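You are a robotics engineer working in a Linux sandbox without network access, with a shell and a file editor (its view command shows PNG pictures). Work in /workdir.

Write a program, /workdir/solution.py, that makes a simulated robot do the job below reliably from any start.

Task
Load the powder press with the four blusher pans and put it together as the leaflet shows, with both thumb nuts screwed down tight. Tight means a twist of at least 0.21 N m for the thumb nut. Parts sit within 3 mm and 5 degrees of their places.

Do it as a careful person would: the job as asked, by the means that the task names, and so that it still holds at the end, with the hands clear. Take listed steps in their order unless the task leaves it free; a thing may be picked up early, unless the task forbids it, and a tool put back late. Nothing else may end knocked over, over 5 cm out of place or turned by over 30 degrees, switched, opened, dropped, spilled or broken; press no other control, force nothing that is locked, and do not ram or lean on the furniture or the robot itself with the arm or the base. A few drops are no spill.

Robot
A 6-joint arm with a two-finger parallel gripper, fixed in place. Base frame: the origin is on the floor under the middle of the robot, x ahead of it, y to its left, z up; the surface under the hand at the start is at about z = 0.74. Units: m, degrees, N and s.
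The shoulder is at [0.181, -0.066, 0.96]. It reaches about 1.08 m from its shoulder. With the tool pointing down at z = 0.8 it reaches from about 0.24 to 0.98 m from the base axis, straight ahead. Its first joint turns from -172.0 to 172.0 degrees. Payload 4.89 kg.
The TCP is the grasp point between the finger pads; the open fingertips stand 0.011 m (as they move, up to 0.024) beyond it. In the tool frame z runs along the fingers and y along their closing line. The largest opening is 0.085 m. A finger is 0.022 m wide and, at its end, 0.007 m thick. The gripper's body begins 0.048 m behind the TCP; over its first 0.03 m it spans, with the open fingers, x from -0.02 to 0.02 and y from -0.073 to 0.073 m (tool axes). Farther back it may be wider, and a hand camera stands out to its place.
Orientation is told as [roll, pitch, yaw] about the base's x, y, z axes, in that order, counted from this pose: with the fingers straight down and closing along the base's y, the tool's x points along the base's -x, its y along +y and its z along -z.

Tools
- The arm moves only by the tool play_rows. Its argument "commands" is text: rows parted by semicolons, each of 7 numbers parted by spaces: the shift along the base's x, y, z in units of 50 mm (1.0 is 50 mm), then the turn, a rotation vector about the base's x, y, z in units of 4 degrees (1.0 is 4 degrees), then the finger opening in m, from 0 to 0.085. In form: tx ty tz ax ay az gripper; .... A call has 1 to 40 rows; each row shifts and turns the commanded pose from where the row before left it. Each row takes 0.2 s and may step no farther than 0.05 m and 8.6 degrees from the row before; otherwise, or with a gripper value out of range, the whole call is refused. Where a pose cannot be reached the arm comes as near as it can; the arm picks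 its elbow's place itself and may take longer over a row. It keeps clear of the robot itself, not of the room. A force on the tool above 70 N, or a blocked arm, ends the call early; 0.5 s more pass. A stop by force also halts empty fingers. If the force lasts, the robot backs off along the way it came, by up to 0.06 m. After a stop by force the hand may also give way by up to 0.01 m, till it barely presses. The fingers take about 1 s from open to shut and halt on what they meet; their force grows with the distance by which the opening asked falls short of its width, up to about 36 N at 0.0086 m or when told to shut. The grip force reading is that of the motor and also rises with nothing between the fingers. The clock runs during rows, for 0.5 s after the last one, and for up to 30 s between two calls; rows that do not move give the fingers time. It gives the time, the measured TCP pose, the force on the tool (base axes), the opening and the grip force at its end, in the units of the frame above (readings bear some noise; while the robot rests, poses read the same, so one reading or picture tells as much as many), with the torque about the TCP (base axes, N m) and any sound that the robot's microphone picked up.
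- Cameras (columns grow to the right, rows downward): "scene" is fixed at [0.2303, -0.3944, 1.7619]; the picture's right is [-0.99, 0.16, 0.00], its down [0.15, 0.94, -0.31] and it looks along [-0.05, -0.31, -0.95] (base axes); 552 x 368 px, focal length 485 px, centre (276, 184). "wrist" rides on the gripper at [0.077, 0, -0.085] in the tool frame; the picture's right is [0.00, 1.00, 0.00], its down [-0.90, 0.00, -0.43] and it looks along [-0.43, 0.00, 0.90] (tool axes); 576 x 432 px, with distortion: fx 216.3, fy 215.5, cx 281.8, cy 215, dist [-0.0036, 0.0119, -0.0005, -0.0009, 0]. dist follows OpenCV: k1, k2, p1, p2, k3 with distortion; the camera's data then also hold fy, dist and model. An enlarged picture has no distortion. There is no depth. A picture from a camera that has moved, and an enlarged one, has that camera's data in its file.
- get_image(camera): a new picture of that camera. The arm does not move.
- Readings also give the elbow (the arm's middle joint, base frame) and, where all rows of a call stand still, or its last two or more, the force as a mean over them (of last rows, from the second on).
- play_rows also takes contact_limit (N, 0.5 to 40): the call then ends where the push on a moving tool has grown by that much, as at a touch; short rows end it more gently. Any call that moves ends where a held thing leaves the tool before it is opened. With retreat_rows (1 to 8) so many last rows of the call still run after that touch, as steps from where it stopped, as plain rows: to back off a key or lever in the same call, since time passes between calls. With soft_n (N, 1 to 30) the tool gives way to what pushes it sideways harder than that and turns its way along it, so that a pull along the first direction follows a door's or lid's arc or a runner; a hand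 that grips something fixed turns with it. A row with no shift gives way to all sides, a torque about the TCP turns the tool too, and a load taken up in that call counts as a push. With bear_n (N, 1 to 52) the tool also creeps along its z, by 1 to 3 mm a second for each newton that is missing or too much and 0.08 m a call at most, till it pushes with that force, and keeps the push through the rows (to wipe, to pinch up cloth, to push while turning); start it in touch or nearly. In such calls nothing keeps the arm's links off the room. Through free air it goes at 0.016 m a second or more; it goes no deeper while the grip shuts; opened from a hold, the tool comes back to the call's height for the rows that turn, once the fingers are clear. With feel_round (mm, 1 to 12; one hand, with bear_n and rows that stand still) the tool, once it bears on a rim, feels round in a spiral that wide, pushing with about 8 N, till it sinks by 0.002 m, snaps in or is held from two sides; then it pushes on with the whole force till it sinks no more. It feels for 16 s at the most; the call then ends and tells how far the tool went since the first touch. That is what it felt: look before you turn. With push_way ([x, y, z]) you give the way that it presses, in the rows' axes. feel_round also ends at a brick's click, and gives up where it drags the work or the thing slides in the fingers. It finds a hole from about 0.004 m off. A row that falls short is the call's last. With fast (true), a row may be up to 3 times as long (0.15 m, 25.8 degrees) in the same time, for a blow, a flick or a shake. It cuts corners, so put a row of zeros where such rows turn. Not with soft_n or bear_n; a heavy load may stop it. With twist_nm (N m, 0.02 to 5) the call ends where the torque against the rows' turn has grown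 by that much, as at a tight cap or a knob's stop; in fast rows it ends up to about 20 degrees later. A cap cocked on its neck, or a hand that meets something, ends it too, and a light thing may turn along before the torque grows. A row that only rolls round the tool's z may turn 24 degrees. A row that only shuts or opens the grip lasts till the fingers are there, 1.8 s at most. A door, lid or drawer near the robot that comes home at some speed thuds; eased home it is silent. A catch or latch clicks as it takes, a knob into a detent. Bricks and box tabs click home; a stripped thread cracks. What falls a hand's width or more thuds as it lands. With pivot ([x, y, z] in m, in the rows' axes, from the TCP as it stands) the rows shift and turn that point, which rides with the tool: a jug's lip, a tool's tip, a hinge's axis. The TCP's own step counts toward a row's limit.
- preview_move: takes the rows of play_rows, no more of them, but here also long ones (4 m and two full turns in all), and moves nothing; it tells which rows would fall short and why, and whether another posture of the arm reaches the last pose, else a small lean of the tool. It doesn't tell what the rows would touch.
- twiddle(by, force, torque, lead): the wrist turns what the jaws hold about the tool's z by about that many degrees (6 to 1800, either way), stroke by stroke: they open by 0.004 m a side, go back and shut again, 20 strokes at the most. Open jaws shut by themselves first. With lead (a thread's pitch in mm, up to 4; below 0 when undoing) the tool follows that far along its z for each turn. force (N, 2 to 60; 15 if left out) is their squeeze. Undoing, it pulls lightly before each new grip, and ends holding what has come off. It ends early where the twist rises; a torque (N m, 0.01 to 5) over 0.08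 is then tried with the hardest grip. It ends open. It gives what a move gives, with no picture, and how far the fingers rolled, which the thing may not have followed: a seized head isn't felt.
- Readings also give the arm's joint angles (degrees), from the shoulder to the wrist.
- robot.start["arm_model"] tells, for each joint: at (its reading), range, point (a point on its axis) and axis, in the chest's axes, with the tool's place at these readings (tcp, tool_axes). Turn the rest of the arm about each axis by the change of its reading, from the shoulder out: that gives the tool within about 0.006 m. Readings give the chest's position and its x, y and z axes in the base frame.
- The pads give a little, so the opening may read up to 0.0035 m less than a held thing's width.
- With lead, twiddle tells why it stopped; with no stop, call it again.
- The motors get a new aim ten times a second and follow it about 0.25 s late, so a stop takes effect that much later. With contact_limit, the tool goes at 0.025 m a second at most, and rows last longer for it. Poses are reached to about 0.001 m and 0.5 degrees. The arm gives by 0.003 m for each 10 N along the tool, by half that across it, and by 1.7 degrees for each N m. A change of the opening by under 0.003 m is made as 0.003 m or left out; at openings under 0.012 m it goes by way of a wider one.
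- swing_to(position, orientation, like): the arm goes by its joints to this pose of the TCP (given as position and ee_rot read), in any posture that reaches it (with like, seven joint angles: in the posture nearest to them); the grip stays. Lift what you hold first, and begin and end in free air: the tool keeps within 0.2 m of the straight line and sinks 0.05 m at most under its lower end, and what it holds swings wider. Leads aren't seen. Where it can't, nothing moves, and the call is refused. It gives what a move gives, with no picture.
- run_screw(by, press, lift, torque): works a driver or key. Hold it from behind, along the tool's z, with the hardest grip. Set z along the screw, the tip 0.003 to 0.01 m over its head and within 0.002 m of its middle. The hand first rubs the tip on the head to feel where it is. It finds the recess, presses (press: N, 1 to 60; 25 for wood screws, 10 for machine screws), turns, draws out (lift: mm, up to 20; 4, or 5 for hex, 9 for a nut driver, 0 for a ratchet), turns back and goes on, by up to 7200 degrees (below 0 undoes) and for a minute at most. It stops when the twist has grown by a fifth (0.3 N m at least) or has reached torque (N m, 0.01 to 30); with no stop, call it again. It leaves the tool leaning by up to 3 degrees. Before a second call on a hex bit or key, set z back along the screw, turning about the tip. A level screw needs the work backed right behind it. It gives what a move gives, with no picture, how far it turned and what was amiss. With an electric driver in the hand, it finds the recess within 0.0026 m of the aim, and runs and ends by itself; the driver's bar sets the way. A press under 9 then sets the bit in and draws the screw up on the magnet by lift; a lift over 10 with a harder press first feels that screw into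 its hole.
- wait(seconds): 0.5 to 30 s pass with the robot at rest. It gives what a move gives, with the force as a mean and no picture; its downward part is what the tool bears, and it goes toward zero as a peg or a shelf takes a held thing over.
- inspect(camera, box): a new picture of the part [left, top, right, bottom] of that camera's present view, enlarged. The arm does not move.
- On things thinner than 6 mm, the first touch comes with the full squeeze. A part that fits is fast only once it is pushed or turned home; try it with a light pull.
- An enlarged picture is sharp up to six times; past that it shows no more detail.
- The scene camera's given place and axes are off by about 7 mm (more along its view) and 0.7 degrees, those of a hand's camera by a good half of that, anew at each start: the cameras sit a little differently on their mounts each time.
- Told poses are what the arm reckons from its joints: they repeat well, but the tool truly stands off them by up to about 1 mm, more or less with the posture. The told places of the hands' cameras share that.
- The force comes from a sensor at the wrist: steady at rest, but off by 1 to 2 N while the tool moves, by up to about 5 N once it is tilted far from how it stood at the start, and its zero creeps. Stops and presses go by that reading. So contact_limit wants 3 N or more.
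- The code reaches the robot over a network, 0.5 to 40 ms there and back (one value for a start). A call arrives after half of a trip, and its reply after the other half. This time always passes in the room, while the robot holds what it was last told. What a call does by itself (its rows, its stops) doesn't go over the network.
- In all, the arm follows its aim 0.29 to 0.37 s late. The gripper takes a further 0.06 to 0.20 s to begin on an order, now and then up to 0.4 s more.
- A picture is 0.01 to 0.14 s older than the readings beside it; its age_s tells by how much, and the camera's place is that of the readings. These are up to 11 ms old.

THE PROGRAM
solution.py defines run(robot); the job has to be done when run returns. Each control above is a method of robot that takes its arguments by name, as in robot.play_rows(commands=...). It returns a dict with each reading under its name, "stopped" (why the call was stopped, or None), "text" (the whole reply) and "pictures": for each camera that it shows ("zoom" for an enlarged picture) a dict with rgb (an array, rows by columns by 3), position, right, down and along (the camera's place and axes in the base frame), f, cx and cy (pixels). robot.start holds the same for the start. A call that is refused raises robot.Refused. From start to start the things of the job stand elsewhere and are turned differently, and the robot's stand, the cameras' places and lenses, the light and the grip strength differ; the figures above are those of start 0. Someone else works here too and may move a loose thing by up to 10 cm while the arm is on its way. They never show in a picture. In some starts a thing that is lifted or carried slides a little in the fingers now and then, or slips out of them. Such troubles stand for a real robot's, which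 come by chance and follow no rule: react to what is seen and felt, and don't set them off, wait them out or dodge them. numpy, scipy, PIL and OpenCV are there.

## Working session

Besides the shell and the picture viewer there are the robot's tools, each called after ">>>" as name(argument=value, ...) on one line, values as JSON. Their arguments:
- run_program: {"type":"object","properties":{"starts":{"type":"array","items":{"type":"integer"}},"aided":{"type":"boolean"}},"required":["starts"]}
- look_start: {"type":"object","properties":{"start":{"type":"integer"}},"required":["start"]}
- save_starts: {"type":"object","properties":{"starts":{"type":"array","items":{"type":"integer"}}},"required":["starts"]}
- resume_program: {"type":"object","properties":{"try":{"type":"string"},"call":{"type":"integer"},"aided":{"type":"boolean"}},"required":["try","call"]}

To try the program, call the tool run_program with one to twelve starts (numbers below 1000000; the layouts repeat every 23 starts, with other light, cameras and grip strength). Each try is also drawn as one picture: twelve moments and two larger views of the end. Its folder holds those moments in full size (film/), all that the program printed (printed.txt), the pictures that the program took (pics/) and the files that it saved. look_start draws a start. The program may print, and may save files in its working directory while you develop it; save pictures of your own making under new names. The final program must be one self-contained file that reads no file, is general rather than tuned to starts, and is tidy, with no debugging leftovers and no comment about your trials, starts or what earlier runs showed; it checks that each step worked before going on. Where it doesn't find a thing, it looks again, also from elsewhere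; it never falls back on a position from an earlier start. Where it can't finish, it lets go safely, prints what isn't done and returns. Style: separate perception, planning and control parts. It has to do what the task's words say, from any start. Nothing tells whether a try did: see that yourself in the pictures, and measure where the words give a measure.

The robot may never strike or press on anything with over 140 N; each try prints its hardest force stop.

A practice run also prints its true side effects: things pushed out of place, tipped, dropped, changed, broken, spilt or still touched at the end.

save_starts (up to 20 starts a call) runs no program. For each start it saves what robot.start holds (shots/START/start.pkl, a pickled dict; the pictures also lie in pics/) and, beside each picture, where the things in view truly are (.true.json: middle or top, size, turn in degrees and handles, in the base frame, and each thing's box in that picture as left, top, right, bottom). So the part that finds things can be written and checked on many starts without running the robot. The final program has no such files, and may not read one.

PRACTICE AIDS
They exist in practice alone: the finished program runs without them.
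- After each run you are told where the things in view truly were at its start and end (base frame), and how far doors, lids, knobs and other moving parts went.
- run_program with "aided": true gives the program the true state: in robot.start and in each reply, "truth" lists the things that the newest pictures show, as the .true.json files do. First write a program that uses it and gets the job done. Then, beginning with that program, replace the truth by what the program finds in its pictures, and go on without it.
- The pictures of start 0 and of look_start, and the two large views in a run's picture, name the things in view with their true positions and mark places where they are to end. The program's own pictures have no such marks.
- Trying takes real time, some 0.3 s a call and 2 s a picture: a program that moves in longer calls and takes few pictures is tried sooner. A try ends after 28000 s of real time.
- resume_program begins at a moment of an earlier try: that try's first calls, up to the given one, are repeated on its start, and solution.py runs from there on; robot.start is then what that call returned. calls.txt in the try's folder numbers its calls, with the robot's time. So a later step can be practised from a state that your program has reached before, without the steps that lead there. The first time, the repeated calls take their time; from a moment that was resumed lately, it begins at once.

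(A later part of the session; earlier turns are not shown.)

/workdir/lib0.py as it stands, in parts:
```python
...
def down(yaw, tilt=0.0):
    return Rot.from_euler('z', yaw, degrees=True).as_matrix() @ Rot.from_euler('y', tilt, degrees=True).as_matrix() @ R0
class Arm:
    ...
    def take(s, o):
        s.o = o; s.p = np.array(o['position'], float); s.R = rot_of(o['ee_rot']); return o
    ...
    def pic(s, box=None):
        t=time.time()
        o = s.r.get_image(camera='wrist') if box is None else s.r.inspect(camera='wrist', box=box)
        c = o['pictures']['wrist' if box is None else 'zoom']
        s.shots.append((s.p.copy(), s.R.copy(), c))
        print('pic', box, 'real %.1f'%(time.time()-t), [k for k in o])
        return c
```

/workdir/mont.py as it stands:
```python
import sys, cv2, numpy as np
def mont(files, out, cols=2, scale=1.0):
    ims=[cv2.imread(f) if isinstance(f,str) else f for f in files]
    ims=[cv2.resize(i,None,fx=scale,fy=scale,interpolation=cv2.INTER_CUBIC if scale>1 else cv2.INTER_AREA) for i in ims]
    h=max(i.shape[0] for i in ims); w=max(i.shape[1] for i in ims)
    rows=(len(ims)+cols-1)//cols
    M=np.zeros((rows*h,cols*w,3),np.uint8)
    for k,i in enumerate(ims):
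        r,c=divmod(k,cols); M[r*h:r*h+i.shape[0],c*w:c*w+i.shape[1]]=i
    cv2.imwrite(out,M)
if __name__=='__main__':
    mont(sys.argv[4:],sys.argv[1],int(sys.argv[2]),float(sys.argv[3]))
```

```bash
cd /workdir; d=$(ls -d runs/* | tail -1); head -50 $d/printed.txt
```

```text
go [ 0.1  -0.8   0.95] -> [0.1, -0.8001, 0.95] [-0.2, 0.2, -89.8] F [0.1, 0.3, -0.2] T [-0.06, -0.01, 0.01] w 0.0851 0.0 None t 3.0 real 1.2 []
go [ 0.18 -0.7   0.9 ] -> [0.1799, -0.6994, 0.9004] [-0.2, -0.3, -90.2] F [0.3, -0.2, 0.2] T [0.02, 0.03, 0.01] w 0.0851 0.1 None t 4.4 real 0.6 []
0 0 0 0 0 0 0.085 [0.1797, -0.6997, 0.9005] [-0.1, -0.2, -90.2] [-91.1, 34.7, 0.0, 80.6, 115.5, 90.1, -0.9] 5.2
0 0 0 0 0 0 0.085 [0.1797, -0.6997, 0.9005] [-0.1, -0.2, -90.2] [-91.1, 34.7, 0.0, 80.6, 115.5, 90.1, -0.9] 6.0
0 0 0 0 0 0 0.085 [0.1797, -0.6997, 0.9005] [-0.1, -0.2, -90.2] [-91.1, 34.7, 0.0, 80.6, 115.5, 90.1, -0.9] 6.8
0.004 0 0 0 0 0 0.085 [0.1797, -0.6997, 0.9005] [-0.1, -0.2, -90.2] [-91.1, 34.7, 0.0, 80.6, 115.5, 90.1, -0.9] 7.6
0.004 0 0 0 0 0 0.085 [0.1797, -0.6997, 0.9005] [-0.1, -0.2, -90.2] [-91.1, 34.7, 0.0, 80.6, 115.5, 90.1, -0.9] 8.4
0.004 0 0 0 0 0 0.085 [0.1797, -0.6997, 0.9005] [-0.1, -0.2, -90.2] [-91.1, 34.7, 0.0, 80.6, 115.5, 90.1, -0.9] 9.2
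0.004 0 0 0 0 0 0.085 [0.1809, -0.7002, 0.9005] [-0.1, -0.2, -90.2] [-91.0, 34.7, 0.0, 80.5, 115.4, 90.1, -0.8] 10.0
0.004 0 0 0 0 0 0.085 [0.1809, -0.7002, 0.9005] [-0.1, -0.2, -90.2] [-91.0, 34.7, 0.0, 80.5, 115.5, 90.1, -0.8] 10.8
0.004 0 0 0 0 0 0.085 [0.1809, -0.7002, 0.9005] [-0.1, -0.2, -90.2] [-91.0, 34.7, 0.0, 80.5, 115.5, 90.1, -0.8] 11.6
0.004 0 0 0 0 0 0.085 [0.1809, -0.7002, 0.9005] [-0.1, -0.2, -90.2] [-91.0, 34.7, 0.0, 80.5, 115.5, 90.1, -0.8] 12.4
0.004 0 0 0 0 0 0.085 [0.1809, -0.7002, 0.9005] [-0.1, -0.2, -90.2] [-91.0, 34.7, 0.0, 80.5, 115.5, 90.1, -0.8] 13.2
-0.004 0 0 0 0 0 0.085 [0.1809, -0.7002, 0.9005] [-0.1, -0.2, -90.2] [-91.0, 34.7, 0.0, 80.5, 115.5, 90.1, -0.8] 14.0
-0.004 0 0 0 0 0 0.085 [0.1809, -0.7002, 0.9005] [-0.1, -0.2, -90.2] [-91.0, 34.7, 0.0, 80.5, 115.5, 90.1, -0.8] 14.8
-0.004 0 0 0 0 0 0.085 [0.1809, -0.7002, 0.9005] [-0.1, -0.2, -90.2] [-91.0, 34.7, 0.0, 80.5, 115.5, 90.1, -0.8] 15.6
-0.004 0 0 0 0 0 0.085 [0.1809, -0.7002, 0.9005] [-0.1, -0.2, -90.2] [-91.0, 34.7, 0.0, 80.5, 115.5, 90.1, -0.8] 16.4
-0.004 0 0 0 0 0 0.085 [0.1809, -0.7002, 0.9005] [-0.1, -0.2, -90.2] [-91.0, 34.7, 0.0, 80.5, 115.5, 90.1, -0.8] 17.2
-0.004 0 0 0 0 0 0.085 [0.1798, -0.6996, 0.9005] [-0.1, -0.2, -90.2] [-91.1, 34.7, 0.0, 80.6, 115.5, 90.1, -0.9] 18.0
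-0.004 0 0 0 0 0 0.085 [0.1798, -0.6996, 0.9005] [-0.1, -0.2, -90.2] [-91.1, 34.7, 0.0, 80.6, 115.5, 90.1, -0.9] 18.9
-0.004 0 0 0 0 0 0.085 [0.1798, -0.6996, 0.9005] [-0.1, -0.2, -90.2] [-91.1, 34.7, 0.0, 80.6, 115.5, 90.1, -0.9] 19.6
0 0.004 0 0 0 0 0.085 [0.1798, -0.6996, 0.9005] [-0.1, -0.2, -90.2] [-91.1, 34.7, 0.0, 80.6, 115.5, 90.1, -0.9] 20.4
0 0.004 0 0 0 0 0.085 [0.1798, -0.6996, 0.9005] [-0.1, -0.2, -90.2] [-91.1, 34.7, 0.0, 80.6, 115.5, 90.1, -0.9] 21.2
0 0.004 0 0 0 0 0.085 [0.1798, -0.6996, 0.9005] [-0.1, -0.2, -90.2] [-91.1, 34.7, 0.0, 80.6, 115.5, 90.1, -0.9] 22.1
0 0.004 0 0 0 0 0.085 [0.1798, -0.6996, 0.9005] [-0.1, -0.2, -90.2] [-91.1, 34.7, 0.0, 80.6, 115.5, 90.1, -0.9] 22.9
0 0.004 0 0 0 0 0.085 [0.18, -0.699, 0.9006] [-0.1, -0.2, -90.2] [-91.1, 34.6, 0.0, 80.8, 115.6, 90.1, -0.9] 23.7
0 0.004 0 0 0 0 0.085 [0.1799, -0.6989, 0.9006] [-0.1, -0.2, -90.2] [-91.1, 34.6, 0.0, 80.8, 115.6, 90.1, -0.9] 24.5
0 -0.004 0 0 0 0 0.085 [0.18, -0.6989, 0.9006] [-0.1, -0.2, -90.2] [-91.1, 34.6, 0.0, 80.8, 115.6, 90.1, -0.9] 25.3
0 -0.004 0 0 0 0 0.085 [0.1799, -0.6989, 0.9006] [-0.1, -0.2, -90.2] [-91.1, 34.6, 0.0, 80.8, 115.6, 90.1, -0.9] 26.1
0 -0.004 0 0 0 0 0.085 [0.1798, -0.6998, 0.9007] [-0.1, -0.2, -90.2] [-91.1, 34.7, 0.0, 80.6, 115.5, 90.1, -0.9] 26.9
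0 -0.004 0 0 0 0 0.085 [0.1798, -0.6999, 0.9007] [-0.1, -0.2, -90.2] [-91.1, 34.7, 0.0, 80.6, 115.5, 90.1, -0.9] 27.7
0 -0.004 0 0 0 0 0.085 [0.1798, -0.6999, 0.9007] [-0.1, -0.2, -90.2] [-91.1, 34.7, 0.0, 80.6, 115.5, 90.1, -0.9] 28.5
0 -0.004 0 0 0 0 0.085 [0.1798, -0.6999, 0.9007] [-0.1, -0.2, -90.2] [-91.1, 34.7, 0.0, 80.6, 115.5, 90.1, -0.9] 29.3
0 0 -0.01 0 0 0 0.085 [0.1799, -0.6998, 0.8996] [-0.1, -0.2, -90.2] [-91.1, 34.7, 0.0, 80.6, 115.6, 90.1, -0.9] 30.1
0 0 -0.01 0 0 0 0.085 [0.1799, -0.6998, 0.8996] [-0.1, -0.2, -90.2] [-91.1, 34.7, 0.0, 80.6, 115.6, 90.1, -0.9] 30.9
0 0 -0.01 0 0 0 0.085 [0.1798, -0.6999, 0.8987] [-0.1, -0.2, -90.2] [-91.1, 34.8, 0.0, 80.7, 115.7, 90.1, -0.9] 31.7
0 0 -0.01 0 0 0 0.085 [0.1798, -0.6999, 0.8986] [-0.1, -0.2, -90.2] [-91.1, 34.8, 0.0, 80.7, 115.7, 90.1, -0.9] 32.5
0 0 -0.01 0 0 0 0.085 [0.1797, -0.6998, 0.8977] [-0.1, -0.2, -90.2] [-91.1, 34.9, 0.0, 80.8, 115.8, 90.1, -0.9] 33.3
0 0 -0.01 0 0 0 0.085 [0.1797, -0.6998, 0.8977] [-0.1, -0.2, -90.2] [-91.1, 34.9, 0.0, 80.8, 115.8, 90.1, -0.9] 34.1
0 0 0 0 0 0.04 0.085 [0.1797, -0.6998, 0.8976] [-0.1, -0.2, -90.2] [-91.1, 34.9, 0.0, 80.8, 115.8, 90.1, -0.9] 34.9
0 0 0 0 0 0.04 0.085 [0.1797, -0.6999, 0.8977] [0.4, -0.3, -89.7] [-91.3, 34.8, 0.0, 80.9, 116.0, 89.6, -1.6] 35.7
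0 0 0 0 0 0.04 0.085 [0.1796, -0.6998, 0.8977] [0.4, -0.3, -89.7] [-91.3, 34.8, 0.0, 80.9, 116.0, 89.6, -1.6] 36.5
0 0 0 0 0 0.04 0.085 [0.1796, -0.6998, 0.8977] [0.4, -0.3, -89.7] [-91.3, 34.8, 0.0, 80.9, 116.0, 89.6, -1.6] 37.3
0 0 0 0 0 0.04 0.085 [0.1796, -0.6998, 0.8977] [0.4, -0.3, -89.2] [-91.3, 34.8, 0.0, 80.9, 116.0, 89.6, -2.1] 38.1
0 0 0 0 0 0.04 0.085 [0.1796, -0.6998, 0.8977] [0.4, -0.3, -89.2] [-91.3, 34.8, 0.0, 80.9, 116.0, 89.6, -2.1] 38.9
0 0 0 0.03 0 0 0.085 [0.1796, -0.6998, 0.8977] [0.4, -0.3, -89.2] [-91.3, 34.8, 0.0, 80.9, 116.0, 89.6, -2.1] 39.7
0 0 0 0.03 0 0 0.085 [0.1796, -0.6998, 0.8977] [0.4, -0.3, -89.2] [-91.3, 34.8, 0.0, 80.9, 116.0, 89.6, -2.1] 40.5
0 0 0 0.03 0 0 0.085 [0.1796, -0.6998, 0.8977] [0.5, 0.2, -89.2] [-91.3, 35.0, 0.0, 80.4, 115.2, 89.6, -2.1] 41.3
0 0 0 0.03 0 0 0.085 [0.1796, -0.6999, 0.8977] [0.5, 0.2, -89.2] [-91.3, 35.0, 0.0, 80.4, 115.2, 89.6, -2.1] 42.1
z 0.78 yaw -90
```

```bash
cd /workdir; cat > exp.py <<'EOF'
def run(robot):
    a = Arm(robot)
    C=[a.p.copy(), a.R.copy()]
    log=[]
    def to(p,R,n=None,hold=0,tag='',**kw):
        d=np.array(p)-C[0]; w=Rot.from_matrix(R@C[1].T).as_rotvec(degrees=True)
        n=n or max(1,int(np.ceil(max(np.linalg.norm(d)/.045,np.linalg.norm(w)/8))))
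        row=' '.join('%.6f'%v for v in (*(d/n/.05),*(w/n/4),0.085))
        o=a.take(robot.play_rows(commands=';'.join([row]*n+['0 0 0 0 0 0 0.085']*hold),**kw))
        C[0]=np.array(p,float); C[1]=R
        e=(a.p-C[0])*1000; er=Rot.from_matrix(a.R@R.T).as_rotvec(degrees=True)
        print(tag,'step',np.round(d*1000,1),np.round(w,2),'err',np.round(e,1),np.round(er,1), o['stopped'] or '')
    np.set_printoptions(suppress=True)
    rng=np.random.default_rng(0)
    to([0.1,-0.80,0.95], down(-90))
    P=np.array([0.18,-0.7,0.9])
    to(P, down(-90))
    for i in range(6):
        to(P+[0,0,0.01],down(-90)); to(P,down(-90))
    print('hold')
    for i in range(4):
        to(P+[0,0,0.01],down(-90),hold=3); to(P,down(-90),hold=3)
    print('slow')
    for i in range(3):
        to(P+[0,0,0.01],down(-90),n=10); to(P,down(-90),n=10)
    print('rand')
    for i in range(10):
        to(P+rng.normal(size=3)*.004,Rot.from_rotvec(rng.normal(size=3)*2,degrees=True).as_matrix()@down(-90)); to(P,down(-90))
    print('ramp')
    for i in range(20):
        to(P+[0.0002*i,0,0],down(-90))
    for i in range(15):
        to(P+[0.0002*19,0,0],down(-90+0.1*i))
    print('limit')
    for i in range(3):
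        to(P+[0,0,0.01],down(-90),contact_limit=5); to(P,down(-90),contact_limit=5)
    to([0.45,-0.6,1.0],down(30))
    to([0.45,-0.55,1.05],down(130))
    to([0.45,-0.55,1.1],down(130,-50)); a.pic()
    to([0.45,-0.55,1.1],down(130,-75)); a.pic()
    print(a.o['text'])
EOF
cat lib0.py exp.py > solution.py
```

```text
(no output)
```

>>> run_program(starts=[0], aided=true)

```text
start 0: the program ran to its end; ended at 100 s after 95 calls; force stops 0; side effects: none; picture: runs/006_start0/film.png
truly, at the start (base frame, m): press base middle [0.18, -0.707, 0.789], turned 180.0 degrees; nest plate middle [0.405, -0.807, 0.761], turned 180.0 degrees; guide plate middle [-0.045, -0.807, 0.765], turned 180.0 degrees; pressure bar middle [0.18, -0.842, 0.765], turned 180.0 degrees; blusher pan middle [0.48, -0.732, 0.764], turned 180.0 degrees; punch middle [0.075, -0.616, 0.764], turned 135.0 degrees; blusher pan middle [0.428, -0.732, 0.764], turned 180.0 degrees; punch middle [-0.136, -0.571, 0.755], turned -16.0 degrees; blusher pan middle [0.376, -0.732, 0.764], turned 180.0 degrees; punch middle [-0.016, -0.732, 0.764], turned 180.0 degrees; blusher pan middle [0.324, -0.732, 0.764], turned 180.0 degrees; punch middle [0.036, -0.732, 0.764], turned 180.0 degrees; stop sleeve middle [0.556, -0.801, 0.749], turned 76.0 degrees; thick washer middle [0.388, -0.657, 0.763], turned 180.0 degrees; stop sleeve middle [-0.003, -0.613, 0.759], turned 36.0 degrees; thick washer middle [-0.028, -0.657, 0.763], turned 180.0 degrees
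truly, at the end (base frame, m): press base middle [0.18, -0.707, 0.789], turned 180.0 degrees; nest plate middle [0.405, -0.807, 0.761], turned 180.0 degrees; guide plate middle [-0.045, -0.807, 0.765], turned 180.0 degrees; pressure bar middle [0.18, -0.842, 0.765], turned 180.0 degrees; punch middle [0.075, -0.616, 0.764], turned 135.0 degrees; punch middle [-0.136, -0.571, 0.755], turned -16.0 degrees; blusher pan middle [0.376, -0.732, 0.764], turned 180.0 degrees; punch middle [-0.016, -0.732, 0.764], turned 180.0 degrees; blusher pan middle [0.324, -0.732, 0.764], turned 180.0 degrees; punch middle [0.036, -0.732, 0.764], turned 180.0 degrees; stop sleeve middle [-0.003, -0.613, 0.759], turned 36.0 degrees; thick washer middle [-0.028, -0.657, 0.763], turned 180.0 degrees; thumb nut middle [0.308, -0.635, 0.758], turned 106.0 degrees; thumb nut middle [0.016, -0.684, 0.758], turned -67.0 degrees
 0.] [0. 0. 0.] err [-0.4 -0.2  0.5] [-0.1  0.1 -0.2] 
 step [0. 0. 0.] [0.  0.  0.1] err [-0.4 -0.2  0.5] [-0.1  0.1 -0.3] 
 step [0. 0. 0.] [0.  0.  0.1] err [-0.4 -0.2  0.5] [-0.1  0.1  0.1] 
 step [0. 0. 0.] [0.  0.  0.1] err [-0.4 -0.2  0.5] [-0.1  0.1 -0. ] 
 step [0. 0. 0.] [0.  0.  0.1] err [-0.4 -0.2  0.5] [-0.1  0.1 -0.1] 
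 step [0. 0. 0.] [0.  0.  0.1] err [-0.4 -0.2  0.5] [-0.1  0.1 -0.2] 
 step [0. 0. 0.] [0.  0.  0.1] err [-0.4 -0.2  0.5] [-0.1  0.1 -0.3] 
 step [0. 0. 0.] [0.  0.  0.1] err [-0.4 -0.2  0.5] [-0.1  0.1  0.1] 
 step [0. 0. 0.] [0.  0.  0.1] err [-0.4 -0.2  0.5] [-0.1  0.1 -0. ] 
 step [0. 0. 0.] [0.  0.  0.1] err [-0.4 -0.2  0.5] [-0.1  0.1 -0.1] 
 step [0. 0. 0.] [0.  0.  0.1] err [-0.4 -0.2  0.5] [-0.1  0.1 -0.2] 
 step [0. 0. 0.] [0.  0.  0.1] err [-0.4 -0.2  0.5] [-0.1  0.1 -0.3] 
 step [0. 0. 0.] [0.  0.  0.1] err [-0.4 -0.2  0.5] [-0.1  0.1  0.1] 
 step [0. 0. 0.] [0.  0.  0.1] err [-0.4 -0.2  0.6] [-0.1  0.1 -0. ] 
 step [0. 0. 0.] [0.  0.  0.1] err [-0.4 -0.2  0.5] [-0.1  0.1 -0.1] 
limit
 step [-3.8  0.  10. ] [ 0.   0.  -1.4] err [-0.4  0.5  0.8] [-0.1  0.1  0.3] 
 step [  0.   0. -10.] [0. 0. 0.] err [-0.6  0.4  0.2] [-0.1  0.1  0.3] 
 step [ 0.  0. 10.] [0. 0. 0.] err [-0.5  0.2  0.7] [-0.1  0.1  0.3] 
 step [  0.   0. -10.] [0. 0. 0.] err [-0.5  0.8  0.4] [-0.1  0.1  0.3] 
 step [ 0.  0. 10.] [0. 0. 0.] err [-0.5  0.6  0.4] [-0.1  0.1  0.3] 
 step [  0.   0. -10.] [0. 0. 0.] err [-0.4  0.3  0.2] [-0.1  0.1  0.3] 
 step [270. 100. 100.] [  0.   0. 120.] err [-0.5  0.7  0.9] [-0.2 -0.1 -0.1] 
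 step [ 0. 50. 50.] [  0.   0. 100.] err [  0.8 -10.1 -10.4] [ -0.1  -0.  -20.9] 
 step [ 0.  0. 50.] [38.3  32.14  0.  ] err [  0.   -9.5 -25.3] [-20.3   1.9 -15.2] 
pic None real 0.8 ['stopped', 'text', 'taken', 'truth', 'pictures']
 step [0. 0. 0.] [19.15 16.07  0.  ] err [ -1.   -8.  -25.1] [-41.1 -11.3 -12. ] 
pic None real 0.5 ['stopped', 'text', 'taken', 'truth', 'pictures']
t: 100.3
position: [0.449, -0.558, 1.0749]
ee_rot: [14.7, -33.1, 104.7]
contact_force: [2.0, 0.2, 0.2]
torque: [0.01, 0.25, 0.11]
width: 0.0851
grip_force: 0.0
joint angles: [-63.6, 61.3, 0.0, 4.0, 30.2, 98.1, -170.1]
elbow: [0.2317, -0.331, 1.164]
out of reach, approached as far as the arm can: row 1 (row 1: joint 3 at its end (1 is at the shoulder); short by 0.001 m and 6.0 degrees)
joints allow a turn about the tool's z of: [340.0, 0.0]
chest position: [-0.0001, 0.0001, 0.9599]
chest axes: [[1.0, 0.0, 0.0], [0.0, 1.0, -0.0001], [0.0, 0.0001, 1.0]]
```

```bash
cd /workdir; d=$(ls -d runs/* | tail -1); head -92 $d/printed.txt; python3 mont.py tmp/a.png 2 1 $(ls $d/pics/*wrist.png | tail -2)
```

```text
 step [ 295.6  -49.2 -118. ] [  0.   0. -90.] err [ 0.5 -0.2  0.4] [-0.1 -0.   0.1] 
 step [ 80. 100. -50.] [0. 0. 0.] err [-0.2  0.7  0.5] [-0.2  0.1  0.1] 
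 step [ 0.  0. 10.] [0. 0. 0.] err [-0.2 -0.3  0.2] [-0.1 -0.   0.1] 
 step [  0.   0. -10.] [0. 0. 0.] err [-0.1  0.5  0.6] [-0.1 -0.   0.1] 
 step [ 0.  0. 10.] [0. 0. 0.] err [-0.3 -0.4  0.4] [-0.1 -0.   0.1] 
 step [  0.   0. -10.] [0. 0. 0.] err [-0.3 -0.4  0.8] [-0.1 -0.   0.1] 
 step [ 0.  0. 10.] [0. 0. 0.] err [-0.1 -0.3  0.1] [-0.1 -0.   0.1] 
 step [  0.   0. -10.] [0. 0. 0.] err [-0.1 -0.1  0.4] [-0.1 -0.   0.1] 
 step [ 0.  0. 10.] [0. 0. 0.] err [0.1 0.  0.2] [-0.1 -0.   0.1] 
 step [  0.   0. -10.] [0. 0. 0.] err [-0.1  0.1  0.5] [-0.1 -0.   0.1] 
 step [ 0.  0. 10.] [0. 0. 0.] err [-0.3 -0.1  0.4] [-0.1 -0.   0.1] 
 step [  0.   0. -10.] [0. 0. 0.] err [-0.3  0.1  0.1] [-0.1 -0.   0.1] 
 step [ 0.  0. 10.] [0. 0. 0.] err [ 0.   0.  -0.2] [-0.1 -0.   0.1] 
 step [  0.   0. -10.] [0. 0. 0.] err [-0.3  0.2  0.3] [-0.1 -0.   0.1] 
hold
 step [ 0.  0. 10.] [0. 0. 0.] err [0.  0.2 0.8] [-0.1 -0.   0.1] 
 step [  0.   0. -10.] [0. 0. 0.] err [0.1 0.1 0.1] [-0.1 -0.   0.1] 
 step [ 0.  0. 10.] [0. 0. 0.] err [-0.1  0.1  0.6] [-0.1 -0.   0.1] 
 step [  0.   0. -10.] [0. 0. 0.] err [0.  0.2 0.2] [-0.1 -0.   0.1] 
 step [ 0.  0. 10.] [0. 0. 0.] err [-0.3  0.1  0.7] [-0.1 -0.   0.1] 
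 step [  0.   0. -10.] [0. 0. 0.] err [-0.2  0.2  0.3] [-0.1 -0.   0.1] 
 step [ 0.  0. 10.] [0. 0. 0.] err [0.  0.3 0.5] [-0.1 -0.   0.1] 
 step [  0.   0. -10.] [0. 0. 0.] err [-0.2  0.   1. ] [-0.1 -0.   0.1] 
slow
 step [ 0.  0. 10.] [0. 0. 0.] err [ 0.  -0.2  0.5] [-0.1 -0.   0.1] 
 step [  0.   0. -10.] [0. 0. 0.] err [0.  0.1 0.8] [-0.1 -0.   0.1] 
 step [ 0.  0. 10.] [0. 0. 0.] err [-0.1  0.1  0.7] [-0.1 -0.   0.1] 
 step [  0.   0. -10.] [0. 0. 0.] err [0.1 0.5 0.7] [-0.1 -0.   0.1] 
 step [ 0.  0. 10.] [0. 0. 0.] err [0.3 0.1 0.5] [-0.1 -0.   0.1] 
 step [  0.   0. -10.] [0. 0. 0.] err [0.  0.3 0.9] [-0.1 -0.   0.1] 
rand
 step [ 0.5 -0.5  2.6] [ 0.21 -1.07  0.72] err [-0.8 -0.6  0.8] [-0.  -0.  -0.1] 
 step [-0.5  0.5 -2.6] [-0.21  1.07 -0.72] err [-0.4  0.2  1. ] [-0.1 -0.   0.1] 
 step [ 5.2  3.8 -2.8] [-2.53 -1.25  0.08] err [-0.9  0.1  0.5] [0. 0. 0.] 
 step [-5.2 -3.8  2.8] [ 2.53  1.25 -0.08] err [-0.1  0.1  0.2] [-0.1 -0.   0.1] 
 step [-9.3 -0.9 -5. ] [-1.46 -1.09 -0.63] err [-1.2  0.2  0.7] [-0.1  0.1  0.1] 
 step [9.3 0.9 5. ] [1.46 1.09 0.63] err [-0.5  0.5  0.3] [-0.   0.1 -0. ] 
 step [ 1.6  4.2 -0.5] [ 2.73 -1.33  0.7 ] err [-0.4  0.3  0.7] [-0.1  0.1 -0.1] 
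 step [-1.6 -4.2  0.5] [-2.73  1.33 -0.7 ] err [-0.6  0.5  0.5] [-0.1 -0.2  0. ] 
 step [ 3.6  0.4 -3. ] [-1.84 -0.92  0.44] err [-0.2 -0.2  0.3] [0.1 0.  0.1] 
 step [-3.6 -0.4  3. ] [ 1.84  0.92 -0.44] err [-0.5  0.5  0.3] [-0.1 -0.2  0. ] 
 step [-4.  -0.8 -0.6] [1.08 0.43 0.71] err [-0.3  0.5  0.2] [ 0.  -0.1 -0.1] 
 step [4.  0.8 0.6] [-1.08 -0.43 -0.71] err [-0.2  0.1  0.9] [0.1 0.  0.1] 
 step [-2.6 -0.5  3.1] [ 2.99 -2.52  3.03] err [-0.5  0.1  0.5] [-0.  -0.1 -0.1] 
 step [ 2.6  0.5 -3.1] [-2.99  2.52 -3.03] err [-0.5  0.4  0.4] [0.1 0.1 0.1] 
 step [5.4 3.1 1.1] [-0.63  2.92  3.92] err [-0.3 -0.   0.4] [ 0.  -0.  -0.1] 
 step [-5.4 -3.1 -1.1] [ 0.63 -2.92 -3.92] err [0.1 0.5 0.7] [ 0.1 -0.  -0.2] 
 step [7.2 5.3 1.4] [-2.42 -0.01  1.31] err [-0.5  0.7  0.5] [ 0.  -0.1  0.2] 
 step [-7.2 -5.3 -1.4] [ 2.42  0.01 -1.31] err [-0.5  0.7  0.6] [-0.1  0.1 -0.2] 
 step [-5.2  1.6  1.7] [ 1.39 -2.37 -1.32] err [-0.5 -0.5  1. ] [-0.2  0.1 -0. ] 
 step [ 5.2 -1.6 -1.7] [-1.39  2.37  1.32] err [-0.3  0.5  0.3] [-0.1  0.1 -0.2] 
ramp
 step [0. 0. 0.] [0. 0. 0.] err [-0.2  0.4  0.4] [-0.1  0.1 -0.2] 
 step [0.2 0.  0. ] [0. 0. 0.] err [-0.4  0.4  0.4] [-0.1  0.1 -0.2] 
 step [0.2 0.  0. ] [0. 0. 0.] err [-0.6  0.4  0.4] [-0.1  0.1 -0.2] 
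 step [0.2 0.  0. ] [0. 0. 0.] err [-0.8  0.4  0.4] [-0.1  0.1 -0.2] 
 step [0.2 0.  0. ] [0. 0. 0.] err [-0.1  0.4  0.3] [-0.1  0.1 -0.2] 
 step [0.2 0.  0. ] [0. 0. 0.] err [-0.3  0.4  0.3] [-0.1  0.1 -0.2] 
 step [0.2 0.  0. ] [0. 0. 0.] err [-0.5  0.4  0.3] [-0.1  0.1 -0.2] 
 step [0.2 0.  0. ] [0. 0. 0.] err [-0.7  0.4  0.3] [-0.1  0.1 -0.2] 
 step [0.2 0.  0. ] [0. 0. 0.] err [0.2 0.1 0.8] [-0.1  0.1 -0.2] 
 step [0.2 0.  0. ] [0. 0. 0.] err [0.  0.1 0.7] [-0.1  0.1 -0.2] 
 step [0.2 0.  0. ] [0. 0. 0.] err [-0.2  0.1  0.7] [-0.1  0.1 -0.2] 
 step [0.2 0.  0. ] [0. 0. 0.] err [-0.4  0.1  0.7] [-0.1  0.1 -0.2] 
 step [0.2 0.  0. ] [0. 0. 0.] err [-0.6  0.1  0.7] [-0.1  0.1 -0.2] 
 step [0.2 0.  0. ] [0. 0. 0.] err [0.1 0.  0.6] [-0.1  0.1 -0.2] 
 step [0.2 0.  0. ] [0. 0. 0.] err [-0.1  0.   0.5] [-0.1  0.1 -0.2] 
 step [0.2 0.  0. ] [0. 0. 0.] err [-0.3  0.   0.5] [-0.1  0.1 -0.2] 
 step [0.2 0.  0. ] [0. 0. 0.] err [-0.5  0.   0.5] [-0.1  0.1 -0.2] 
 step [0.2 0.  0. ] [0. 0. 0.] err [-0.7  0.   0.5] [-0.1  0.1 -0.2] 
 step [0.2 0.  0. ] [0. 0. 0.] err [-0.2 -0.2  0.6] [-0.1  0.1 -0.2] 
 step [0.2 0.  0. ] [0. 0. 0.] err [-0.4 -0.2  0.5] [-0.1  0.1 -0.2] 
 step [0. 0. 0.] [0. 0. 0.] err [-0.4 -0.2  0.5] [-0.1  0.1 -0.2] 
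 step [0. 0. 0.] [0.  0.  0.1] err [-0.4 -0.2  0.5] [-0.1  0.1 -0.3] 
 step [0. 0. 0.] [0.  0.  0.1] err [-0.4 -0.2  0.5] [-0.1  0.1  0.1] 
 step [0. 0. 0.] [0.  0.  0.1] err [-0.4 -0.2  0.5] [-0.1  0.1 -0. ] 
 step [0. 0. 0.] [0.  0.  0.1] err [-0.4 -0.2  0.5] [-0.1  0.1 -0.1] 
 step [0. 0. 0.] [0.  0.  0.1] err [-0.4 -0.2  0.5] [-0.1  0.1 -0.2] 
 step [0. 0. 0.] [0.  0.  0.1] err [-0.4 -0.2  0.5] [-0.1  0.1 -0.3] 
 step [0. 0. 0.] [0.  0.  0.1] err [-0.4 -0.2  0.5] [-0.1  0.1  0.1] 
 step [0. 0. 0.] [0.  0.  0.1] err [-0.4 -0.2  0.5] [-0.1  0.1 -0. ] 
 step [0. 0. 0.] [0.  0.  0.1] err [-0.4 -0.2  0.5] [-0.1  0.1 -0.1] 
 step [0. 0. 0.] [0.  0.  0.1] err [-0.4 -0.2  0.5] [-0.1  0.1 -0.2] 
 step [0. 0. 0.] [0.  0.  0.1] err [-0.4 -0.2  0.5] [-0.1  0.1 -0.3] 
 step [0. 0. 0.] [0.  0.  0.1] err [-0.4 -0.2  0.5] [-0.1  0.1  0.1] 
 step [0. 0. 0.] [0.  0.  0.1] err [-0.4 -0.2  0.6] [-0.1  0.1 -0. ] 
 step [0. 0. 0.] [0.  0.  0.1] err [-0.4 -0.2  0.5] [-0.1  0.1 -0.1] 
limit
 step [-3.8  0.  10. ] [ 0.   0.  -1.4] err [-0.4  0.5  0.8] [-0.1  0.1  0.3] 
 step [  0.   0. -10.] [0. 0. 0.] err [-0.6  0.4  0.2] [-0.1  0.1  0.3] 
 step [ 0.  0. 10.] [0. 0. 0.] err [-0.5  0.2  0.7] [-0.1  0.1  0.3] 
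 step [  0.   0. -10.] [0. 0. 0.] err [-0.5  0.8  0.4] [-0.1  0.1  0.3] 
```

View /workdir/tmp/a.png

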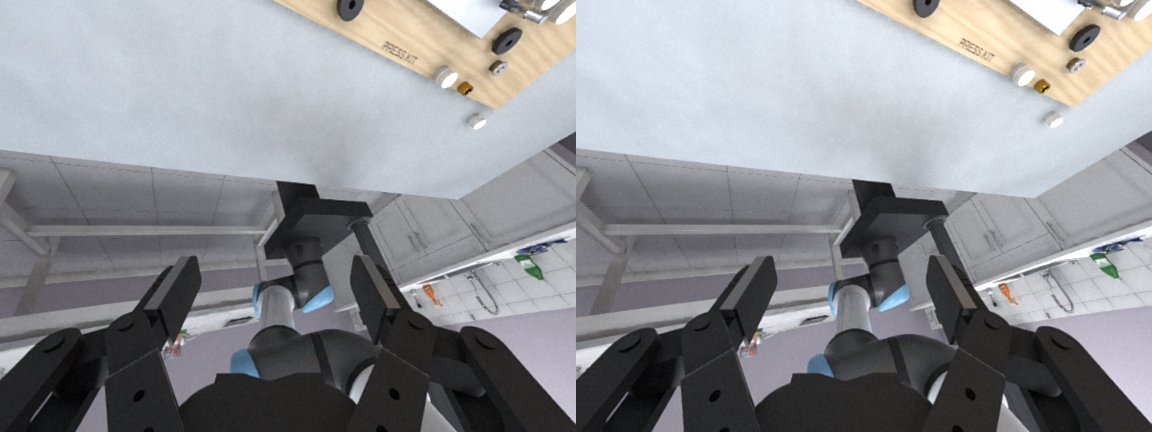

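```bash
cd /workdir; python3 - <<'EOF'
import pickle, numpy as np
np.set_printoptions(precision=4,suppress=True)
for s in range(12):
    d=pickle.load(open(f'shots/{s}/start.pkl','rb'))
    c=d['pictures']['wrist']; T=np.array(d['arm_model']['tool_axes']).T
    Rc=np.array([c['right'],c['down'],c['along']]).T
    print(s, T.T@(c['position']-np.array(d['position'])), (T.T@Rc)[:,2], (T.T@Rc)[:,0], c['f'],c['cx'],c['cy'],c['rgb'].shape, c.get('dist'))
print(d['arm_model']['tool_axes'], d['ee_rot'])
EOF
cat > lib0.py <<'EOF'
import time, pickle
import numpy as np
import cv2
from scipy.spatial.transform import Rotation as Rot
np.set_printoptions(suppress=True, precision=4, linewidth=150)
R0 = np.diag([-1.0, 1.0, -1.0])
def rot_of(e): return Rot.from_euler('xyz', e, degrees=True).as_matrix() @ R0
def down(yaw, tilt=0.0, roll=0.0):
    return Rot.from_euler('ZYX', [yaw,tilt,roll], degrees=True).as_matrix() @ R0
CAM=np.array([0.077,0,-0.085])
class Arm:
    def __init__(s, robot):
        s.r = robot; s.take(robot.start); s.g = min(0.085, robot.start['width']); s.shots=[]; s.cp=s.p.copy(); s.cR=s.R.copy()
    def take(s, o):
        s.o = o; s.p = np.array(o['position'], float); s.R = rot_of(o['ee_rot']); return o
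    def rows(s, p=None, R=None, g=None, step=0.045, astep=8.0, hold=0):
        p = s.cp if p is None else np.array(p, float); R = s.cR if R is None else R
        g = s.g if g is None else g
        d = p - s.cp; w = Rot.from_matrix(R @ s.cR.T).as_rotvec(degrees=True)
        n = max(1, int(np.ceil(max(np.linalg.norm(d)/step, np.linalg.norm(w)/astep))))
        row = ' '.join('%.5f' % v for v in (*(d/n/0.05), *(w/n/4), g))
        return ';'.join([row]*n + ['0 0 0 0 0 0 %.5f' % g]*hold)
    def go(s, p=None, R=None, g=None, step=0.045, astep=8.0, hold=0, quiet=False, **kw):
        o = s.take(s.r.play_rows(commands=s.rows(p, R, g, step, astep, hold), **kw))
        if g is not None: s.g=g
        if p is not None: s.cp=np.array(p,float)
        if R is not None: s.cR=R
        short='out of reach' in o['text']
        if o['stopped'] or short: s.cp=s.p.copy(); s.cR=s.R.copy()
        if not quiet or short: print('go', None if p is None else np.round(p,4), '->', o['position'], o['ee_rot'], 'F', o.get('mean force',o['contact_force']), 'T', o['torque'], 'w', o['width'], o['grip_force'], o['stopped'] or '', 'SHORT' if short else '')
        return o
    def pic(s, box=None, tag=''):
        o = s.r.get_image(camera='wrist') if box is None else s.r.inspect(camera='wrist', box=[int(round(b)) for b in box])
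        c = o['pictures']['wrist' if box is None else 'zoom']
        s.shots.append(dict(p=s.p.copy(), R=s.R.copy(), c=c, tag=tag, w=s.o['width'], q=s.o['joint angles']))
        return c
    def zoom(s, P, k, tag=''):
        c=s.r.start['pictures']['wrist']
        M=np.array([[0,1,0],[-0.9034,0,-0.4287],[-0.4287,0,0.9034]])
        q=M@(s.R.T@(np.array(P)-s.p)-CAM); u=c['cx']+c['f']*q[0]/q[2]; v=c['cy']+c['f']*q[1]/q[2]
        w,h=576/k,432/k; u=np.clip(u,w/2,576-w/2); v=np.clip(v,h/2,432-h/2)
        return s.pic([u-w/2,v-h/2,u+w/2,v+h/2],tag)
    def over(s, P, R, h, back=0.0):
        # camera h above P, moved back along the tool's x
        x=R[:,0].copy(); x[2]=0; x/=np.linalg.norm(x)
        s.go(np.array(P)+[0,0,h]+x*back-R@CAM, R, hold=2, quiet=True)
EOF
cat > exp.py <<'EOF'
def run(robot):
    a = Arm(robot)
    a.go([0.1,-0.80,0.95], down(-90))
    P=np.array([0.402,-0.732,0.766])
    for yaw,tilt,roll,h,back in [(-90,0,0,.2,0.05),(-90,0,0,.16,0.0),(-90,0,0,.16,0.11),(-90,20,0,.16,.12),(-90,-20,0,.2,0.0),(-90,0,15,.2,0.05),(-90,0,-15,.2,0.05),(-45,0,0,.2,.05),(0,0,0,.2,.05),(50,0,0,.2,.05),(0,0,0,.22,.07),(-135,0,0,.2,.05),(-180,0,0,.2,.05),(-220,0,0,.2,.05),(-90,0,0,.22,.05)]:
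        a.over(P,down(yaw,tilt,roll),h,back); a.zoom(P,1.8,'cal')
    R=down(-90)
    for name,pts in [('nest',[(0.405,-0.807,0.763),(0.321,-0.807,0.763),(0.489,-0.807,0.763)]),('washer',[(0.388,-0.657,0.765)]),('nut',[(0.308,-0.635,0.767)]),('stud',[(0.264,-0.707,0.83),(0.096,-0.707,0.83)]),('bar',[(0.264,-0.842,0.771),(0.096,-0.842,0.771)]),('guide',[(0.039,-0.807,0.771),(-0.045,-0.807,0.771),(-0.129,-0.807,0.771)]),('punch',[(0.036,-0.732,0.779)])]:
        for P in pts:
            a.go(a.cp*[1,1,0]+[0,0,0.88],R,quiet=True)
            a.go([P[0],P[1],0.88],R,quiet=True)
            h=0.135 if name in('stud','nest','guide') else 0.19
            for back in (0.02,0.077,0.15):
                a.over(P,R,max(h,0.945-P[2]) if back>0.1 else h,back); a.zoom(P,5,name)
                if name in ('nest','guide','bar','stud'): a.zoom(P,1.6,name+'W')
    a.go(a.cp*[1,1,0]+[0,0,0.9],R)
    a.go([0.2,-0.5,0.9],R)
    # finger reach against the table for several openings
    for g in (0.085,0.072,0.052,0.034,0.026,0.018,0.0):
        a.go([0.2,-0.5,0.772],R,g=g,hold=5,quiet=True); a.pic([96,144,480,432],'fingers')
        a.go([0.2,-0.5,0.745],R,step=0.001,contact_limit=4); o=a.take(robot.wait(seconds=0.6)); print(g,o['position'],o['mean force'])
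        a.go([0.2,-0.5,0.772],R,quiet=True)
    pickle.dump(a.shots, open('shots.pkl','wb'))
EOF
cat lib0.py exp.py > solution.py
```

```text
0 [ 0.0771 -0.001  -0.0846] [-0.4288  0.0005  0.9034] [ 0.0005  1.     -0.0004] 216.3 281.8 215.0 (432, 576, 3) [-0.0036  0.0119 -0.0005 -0.0009  0.    ]
1 [ 0.0778 -0.0004 -0.085 ] [-0.4298  0.0015  0.9029] [-0.0004  1.     -0.0018] 216.3 281.8 215.0 (432, 576, 3) [-0.0036  0.0119 -0.0005 -0.0009  0.    ]
2 [ 0.078   0.0014 -0.085 ] [-0.429   0.0007  0.9033] [ 0.0018  1.     -0.    ] 216.3 281.8 215.0 (432, 576, 3) [-0.0036  0.0119 -0.0005 -0.0009  0.    ]
3 [ 0.0777  0.0002 -0.0849] [-0.4306  0.001   0.9026] [ 0.001   1.     -0.0006] 216.3 281.8 215.0 (432, 576, 3) [-0.0036  0.0119 -0.0005 -0.0009  0.    ]
4 [ 0.0767 -0.0009 -0.0848] [-0.4302  0.0002  0.9028] [-0.0007  1.     -0.0006] 216.3 281.8 215.0 (432, 576, 3) [-0.0036  0.0119 -0.0005 -0.0009  0.    ]
5 [ 0.0766  0.0013 -0.0845] [-0.431  -0.0005  0.9024] [-0.0013  1.     -0.0002] 216.3 281.8 215.0 (432, 576, 3) [-0.0036  0.0119 -0.0005 -0.0009  0.    ]
6 [ 0.0772  0.0013 -0.0846] [-0.4303 -0.0003  0.9026] [0.0013 1.     0.001 ] 216.3 281.8 215.0 (432, 576, 3) [-0.0036  0.0119 -0.0005 -0.0009  0.    ]
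7 [ 0.0766  0.0011 -0.0847] [-0.4299 -0.0001  0.9029] [0.0002 1.     0.0003] 216.3 281.8 215.0 (432, 576, 3) [-0.0036  0.0119 -0.0005 -0.0009  0.    ]
8 [ 0.0757  0.0009 -0.0848] [-0.4298 -0.0003  0.9029] [0.001  1.     0.0009] 216.3 281.8 215.0 (432, 576, 3) [-0.0036  0.0119 -0.0005 -0.0009  0.    ]
9 [ 0.0769 -0.0017 -0.0847] [-0.4295 -0.0003  0.9031] [-0.0007  1.     -0.    ] 216.3 281.8 215.0 (432, 576, 3) [-0.0036  0.0119 -0.0005 -0.0009  0.    ]
10 [ 0.077  -0.0011 -0.0848] [-0.4305  0.0003  0.9026] [-0.0011  1.     -0.0007] 216.3 281.8 215.0 (432, 576, 3) [-0.0036  0.0119 -0.0005 -0.0009  0.    ]
11 [ 0.076   0.001  -0.0849] [-0.4304  0.0008  0.9026] [-0.      1.     -0.0009] 216.3 281.8 215.0 (432, 576, 3) [-0.0036  0.0119 -0.0005 -0.0009  0.    ]
[[-1.0, -0.003, 0.0005], [-0.003, 1.0, -0.0026], [-0.0005, -0.0026, -1.0]] [-0.2, 0.0, 0.2]
```

>>> run_program(starts=[0], aided=true)

```text
start 0: the program ran to its end; ended at 179 s after 202 calls; force stops 0; side effects: none; picture: runs/007_start0/film.png
truly, at the start (base frame, m): press base middle [0.18, -0.707, 0.789], turned 180.0 degrees; nest plate middle [0.405, -0.807, 0.761], turned 180.0 degrees; guide plate middle [-0.045, -0.807, 0.765], turned 180.0 degrees; pressure bar middle [0.18, -0.842, 0.765], turned 180.0 degrees; blusher pan middle [0.48, -0.732, 0.764], turned 180.0 degrees; punch middle [0.075, -0.616, 0.764], turned 135.0 degrees; blusher pan middle [0.428, -0.732, 0.764], turned 180.0 degrees; punch middle [-0.136, -0.571, 0.755], turned -16.0 degrees; blusher pan middle [0.376, -0.732, 0.764], turned 180.0 degrees; punch middle [-0.016, -0.732, 0.764], turned 180.0 degrees; blusher pan middle [0.324, -0.732, 0.764], turned 180.0 degrees; punch middle [0.036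, -0.732, 0.764], turned 180.0 degrees; stop sleeve middle [0.556, -0.801, 0.749], turned 76.0 degrees; thick washer middle [0.388, -0.657, 0.763], turned 180.0 degrees; stop sleeve middle [-0.003, -0.613, 0.759], turned 36.0 degrees; thick washer middle [-0.028, -0.657, 0.763], turned 180.0 degrees
truly, at the end (base frame, m): press base middle [0.18, -0.707, 0.789], turned 180.0 degrees; nest plate middle [0.405, -0.807, 0.761], turned 180.0 degrees; guide plate middle [-0.045, -0.807, 0.765], turned 180.0 degrees; pressure bar middle [0.18, -0.842, 0.765], turned 180.0 degrees; blusher pan middle [0.48, -0.732, 0.764], turned 180.0 degrees; punch middle [0.075, -0.616, 0.764], turned 135.0 degrees; blusher pan middle [0.428, -0.732, 0.764], turned 180.0 degrees; punch middle [-0.136, -0.571, 0.755], turned -16.0 degrees; blusher pan middle [0.376, -0.732, 0.764], turned 180.0 degrees; punch middle [-0.016, -0.732, 0.764], turned 180.0 degrees; blusher pan middle [0.324, -0.732, 0.764], turned 180.0 degrees; punch middle [0.036, -0.732, 0.764], turned 180.0 degrees; stop sleeve middle [0.556, -0.801, 0.749], turned 76.0 degrees; thick washer middle [0.388, -0.657, 0.763], turned 180.0 degrees; stop sleeve middle [-0.003, -0.613, 0.759], turned 36.0 degrees; thick washer middle [-0.028, -0.657, 0.763], turned 180.0 degrees
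.9009] [0.1, -0.2, -90.0] F [-0.2, 0.0, -0.2] T [-0.01, -0.03, 0.0] w 0.0851 0.1  
go [ 0.2 -0.5  0.9] -> [0.2, -0.5001, 0.9007] [0.0, -0.3, -90.1] F [-0.3, 0.0, -0.2] T [0.0, -0.04, 0.01] w 0.0851 0.0  
go [ 0.2   -0.5    0.745] -> [0.1999, -0.5003, 0.7508] [0.1, -0.1, -90.1] F [0.5, -0.2, 0.9] T [0.01, 0.03, 0.02] w 0.0851 0.2 stopped in row 25: the force on the tool changed by as much as was asked; the commanded pose now lies on the row's line, as far along as the tool got 
0.085 [0.1998, -0.5002, 0.7508] [0.3, -0.31, 0.74]
go [ 0.2   -0.5    0.745] -> [0.2, -0.4998, 0.7555] [0.1, -0.2, -90.1] F [0.0, 0.1, 0.9] T [-0.01, -0.01, 0.02] w 0.0723 0.4 stopped in row 19: the force on the tool changed by as much as was asked; the commanded pose now lies on the row's line, as far along as the tool got 
0.072 [0.1999, -0.4998, 0.7555] [0.22, 0.04, 0.67]
go [ 0.2   -0.5    0.745] -> [0.1999, -0.5001, 0.7608] [-0.3, 0.3, -89.6] F [0.1, 0.4, 0.4] T [-0.07, 0.02, 0.01] w 0.0525 0.0 stopped in row 14: the force on the tool changed by as much as was asked; the commanded pose now lies on the row's line, as far along as the tool got 
0.052 [0.1999, -0.5001, 0.7608] [0.07, 0.18, 0.38]
go [ 0.2   -0.5    0.745] -> [0.2003, -0.4997, 0.7632] [0.2, -0.2, -90.2] F [0.0, 0.3, 0.4] T [-0.03, 0.0, 0.01] w 0.0346 0.0 stopped in row 11: the force on the tool changed by as much as was asked; the commanded pose now lies on the row's line, as far along as the tool got 
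0.034 [0.2003, -0.4997, 0.7632] [-0.1, 0.34, 0.18]
go [ 0.2   -0.5    0.745] -> [0.1989, -0.5006, 0.7641] [-0.1, 0.4, -89.7] F [-0.1, 0.4, 0.3] T [-0.07, -0.02, 0.0] w 0.0262 0.1 stopped in row 11: the force on the tool changed by as much as was asked; the commanded pose now lies on the row's line, as far along as the tool got 
0.026 [0.1989, -0.5006, 0.7641] [-0.26, 0.28, 0.26]
go [ 0.2   -0.5    0.745] -> [0.2007, -0.5, 0.7643] [0.2, -0.2, -90.2] F [0.0, -0.1, 0.1] T [0.02, 0.0, 0.02] w 0.0182 0.0 stopped in row 10: the force on the tool changed by as much as was asked; the commanded pose now lies on the row's line, as far along as the tool got 
0.018 [0.2007, -0.4999, 0.7643] [0.17, -0.33, 0.13]
go [ 0.2   -0.5    0.745] -> [0.1995, -0.4996, 0.764] [-0.2, -0.1, -90.2] F [0.0, -0.1, -0.1] T [0.01, 0.0, 0.01] w 0.0 26.1 stopped in row 11: the force on the tool changed by as much as was asked; the commanded pose now lies on the row's line, as far along as the tool got 
0.0 [0.1995, -0.4996, 0.764] [0.11, -0.07, -0.02]
```

```bash
cd /workdir; cat > an1.py <<'EOF'
import pickle, numpy as np, cv2, sys
from scipy.spatial.transform import Rotation as Rot
from scipy.optimize import least_squares
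np.set_printoptions(precision=4,suppress=True,linewidth=150)
S=pickle.load(open(sys.argv[1],'rb'))
for s in S[:15]:
    c=s['c']; Rc=np.array([c['right'],c['down'],c['along']]).T
    print(s['R'].T@(c['position']-s['p']), (s['R'].T@Rc)[:,2], c['f'], c['cx'], c['cy'], s['q'])
from mont import mont
mont([s['c']['rgb'][...,::-1] for s in S[:15]],'tmp/a.png',5,0.6)
EOF
python3 an1.py runs/007_start0/shots.pkl
```

```text
[ 0.0759 -0.0004 -0.0848] [-0.4297 -0.001   0.903 ] 390.2 285.2 294.9 [-75.0, 53.0, 0.0, 50.6, 103.8, 90.0, 14.9]
[ 0.076  -0.0004 -0.0844] [-0.4297 -0.001   0.903 ] 389.9 285.3 387.6 [-75.9, 63.6, 0.0, 36.1, 99.8, 90.0, 14.0]
[ 0.0758 -0.0005 -0.0846] [-0.4297 -0.0004  0.903 ] 389.9 286.9 152.4 [-73.9, 46.9, 0.0, 68.3, 115.4, 90.0, 16.0]
[ 0.0759 -0.0003 -0.0848] [-0.4297 -0.0022  0.903 ] 390.0 287.0 43.3 [-74.7, 52.8, 0.0, 57.5, 91.1, 84.7, 14.3]
[ 0.0761 -0.0006 -0.0843] [-0.43   -0.0012  0.9028] 389.9 285.3 387.6 [-74.9, 53.5, 0.0, 52.2, 125.1, 95.1, 14.1]
[ 0.0761 -0.0001 -0.0849] [-0.4303 -0.0012  0.9027] 391.7 386.6 291.3 [-77.8, 51.1, 0.0, 55.9, 110.1, 75.5, 12.5]
[ 0.076  -0.0003 -0.0846] [-0.4294 -0.0014  0.9031] 391.2 183.8 291.3 [-72.4, 56.2, 0.0, 44.3, 95.8, 104.2, 18.1]
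[ 0.0763 -0.0008 -0.0846] [-0.4294 -0.0004  0.9031] 390.2 286.9 294.9 [-73.6, 53.2, 0.0, 50.4, 103.7, 90.0, -28.4]
[ 0.0776 -0.0009 -0.0847] [-0.4292  0.0011  0.9032] 390.2 286.9 294.9 [-72.7, 50.9, 0.0, 54.6, 105.7, 89.9, -72.6]
[ 0.078  -0.0006 -0.0846] [-0.4304  0.0018  0.9026] 390.2 288.8 296.6 [-73.0, 47.4, 0.0, 61.1, 108.5, 89.8, -122.8]
[ 0.0773 -0.0008 -0.0847] [-0.4282  0.0008  0.9037] 390.0 288.8 269.6 [-74.1, 48.5, 0.0, 56.1, 104.8, 89.9, -74.2]
[ 0.0761  0.0004 -0.0844] [-0.4309 -0.0015  0.9024] 390.2 283.4 296.6 [-76.2, 50.7, 0.0, 55.0, 105.5, 90.2, 58.6]
[ 0.0764  0.0009 -0.0849] [-0.4309  0.0002  0.9024] 390.2 285.2 296.6 [-76.4, 47.5, 0.0, 60.9, 108.2, 90.0, 103.4]
[ 0.0773  0.0009 -0.0848] [-0.4322  0.0014  0.9018] 390.2 285.2 298.5 [-75.7, 45.5, 0.0, 64.6, 110.0, 89.9, 144.2]
[ 0.076  -0.0003 -0.0848] [-0.4298 -0.0015  0.903 ] 390.2 285.2 302.1 [-75.0, 52.2, 0.0, 49.1, 101.4, 90.2, 15.0]
```

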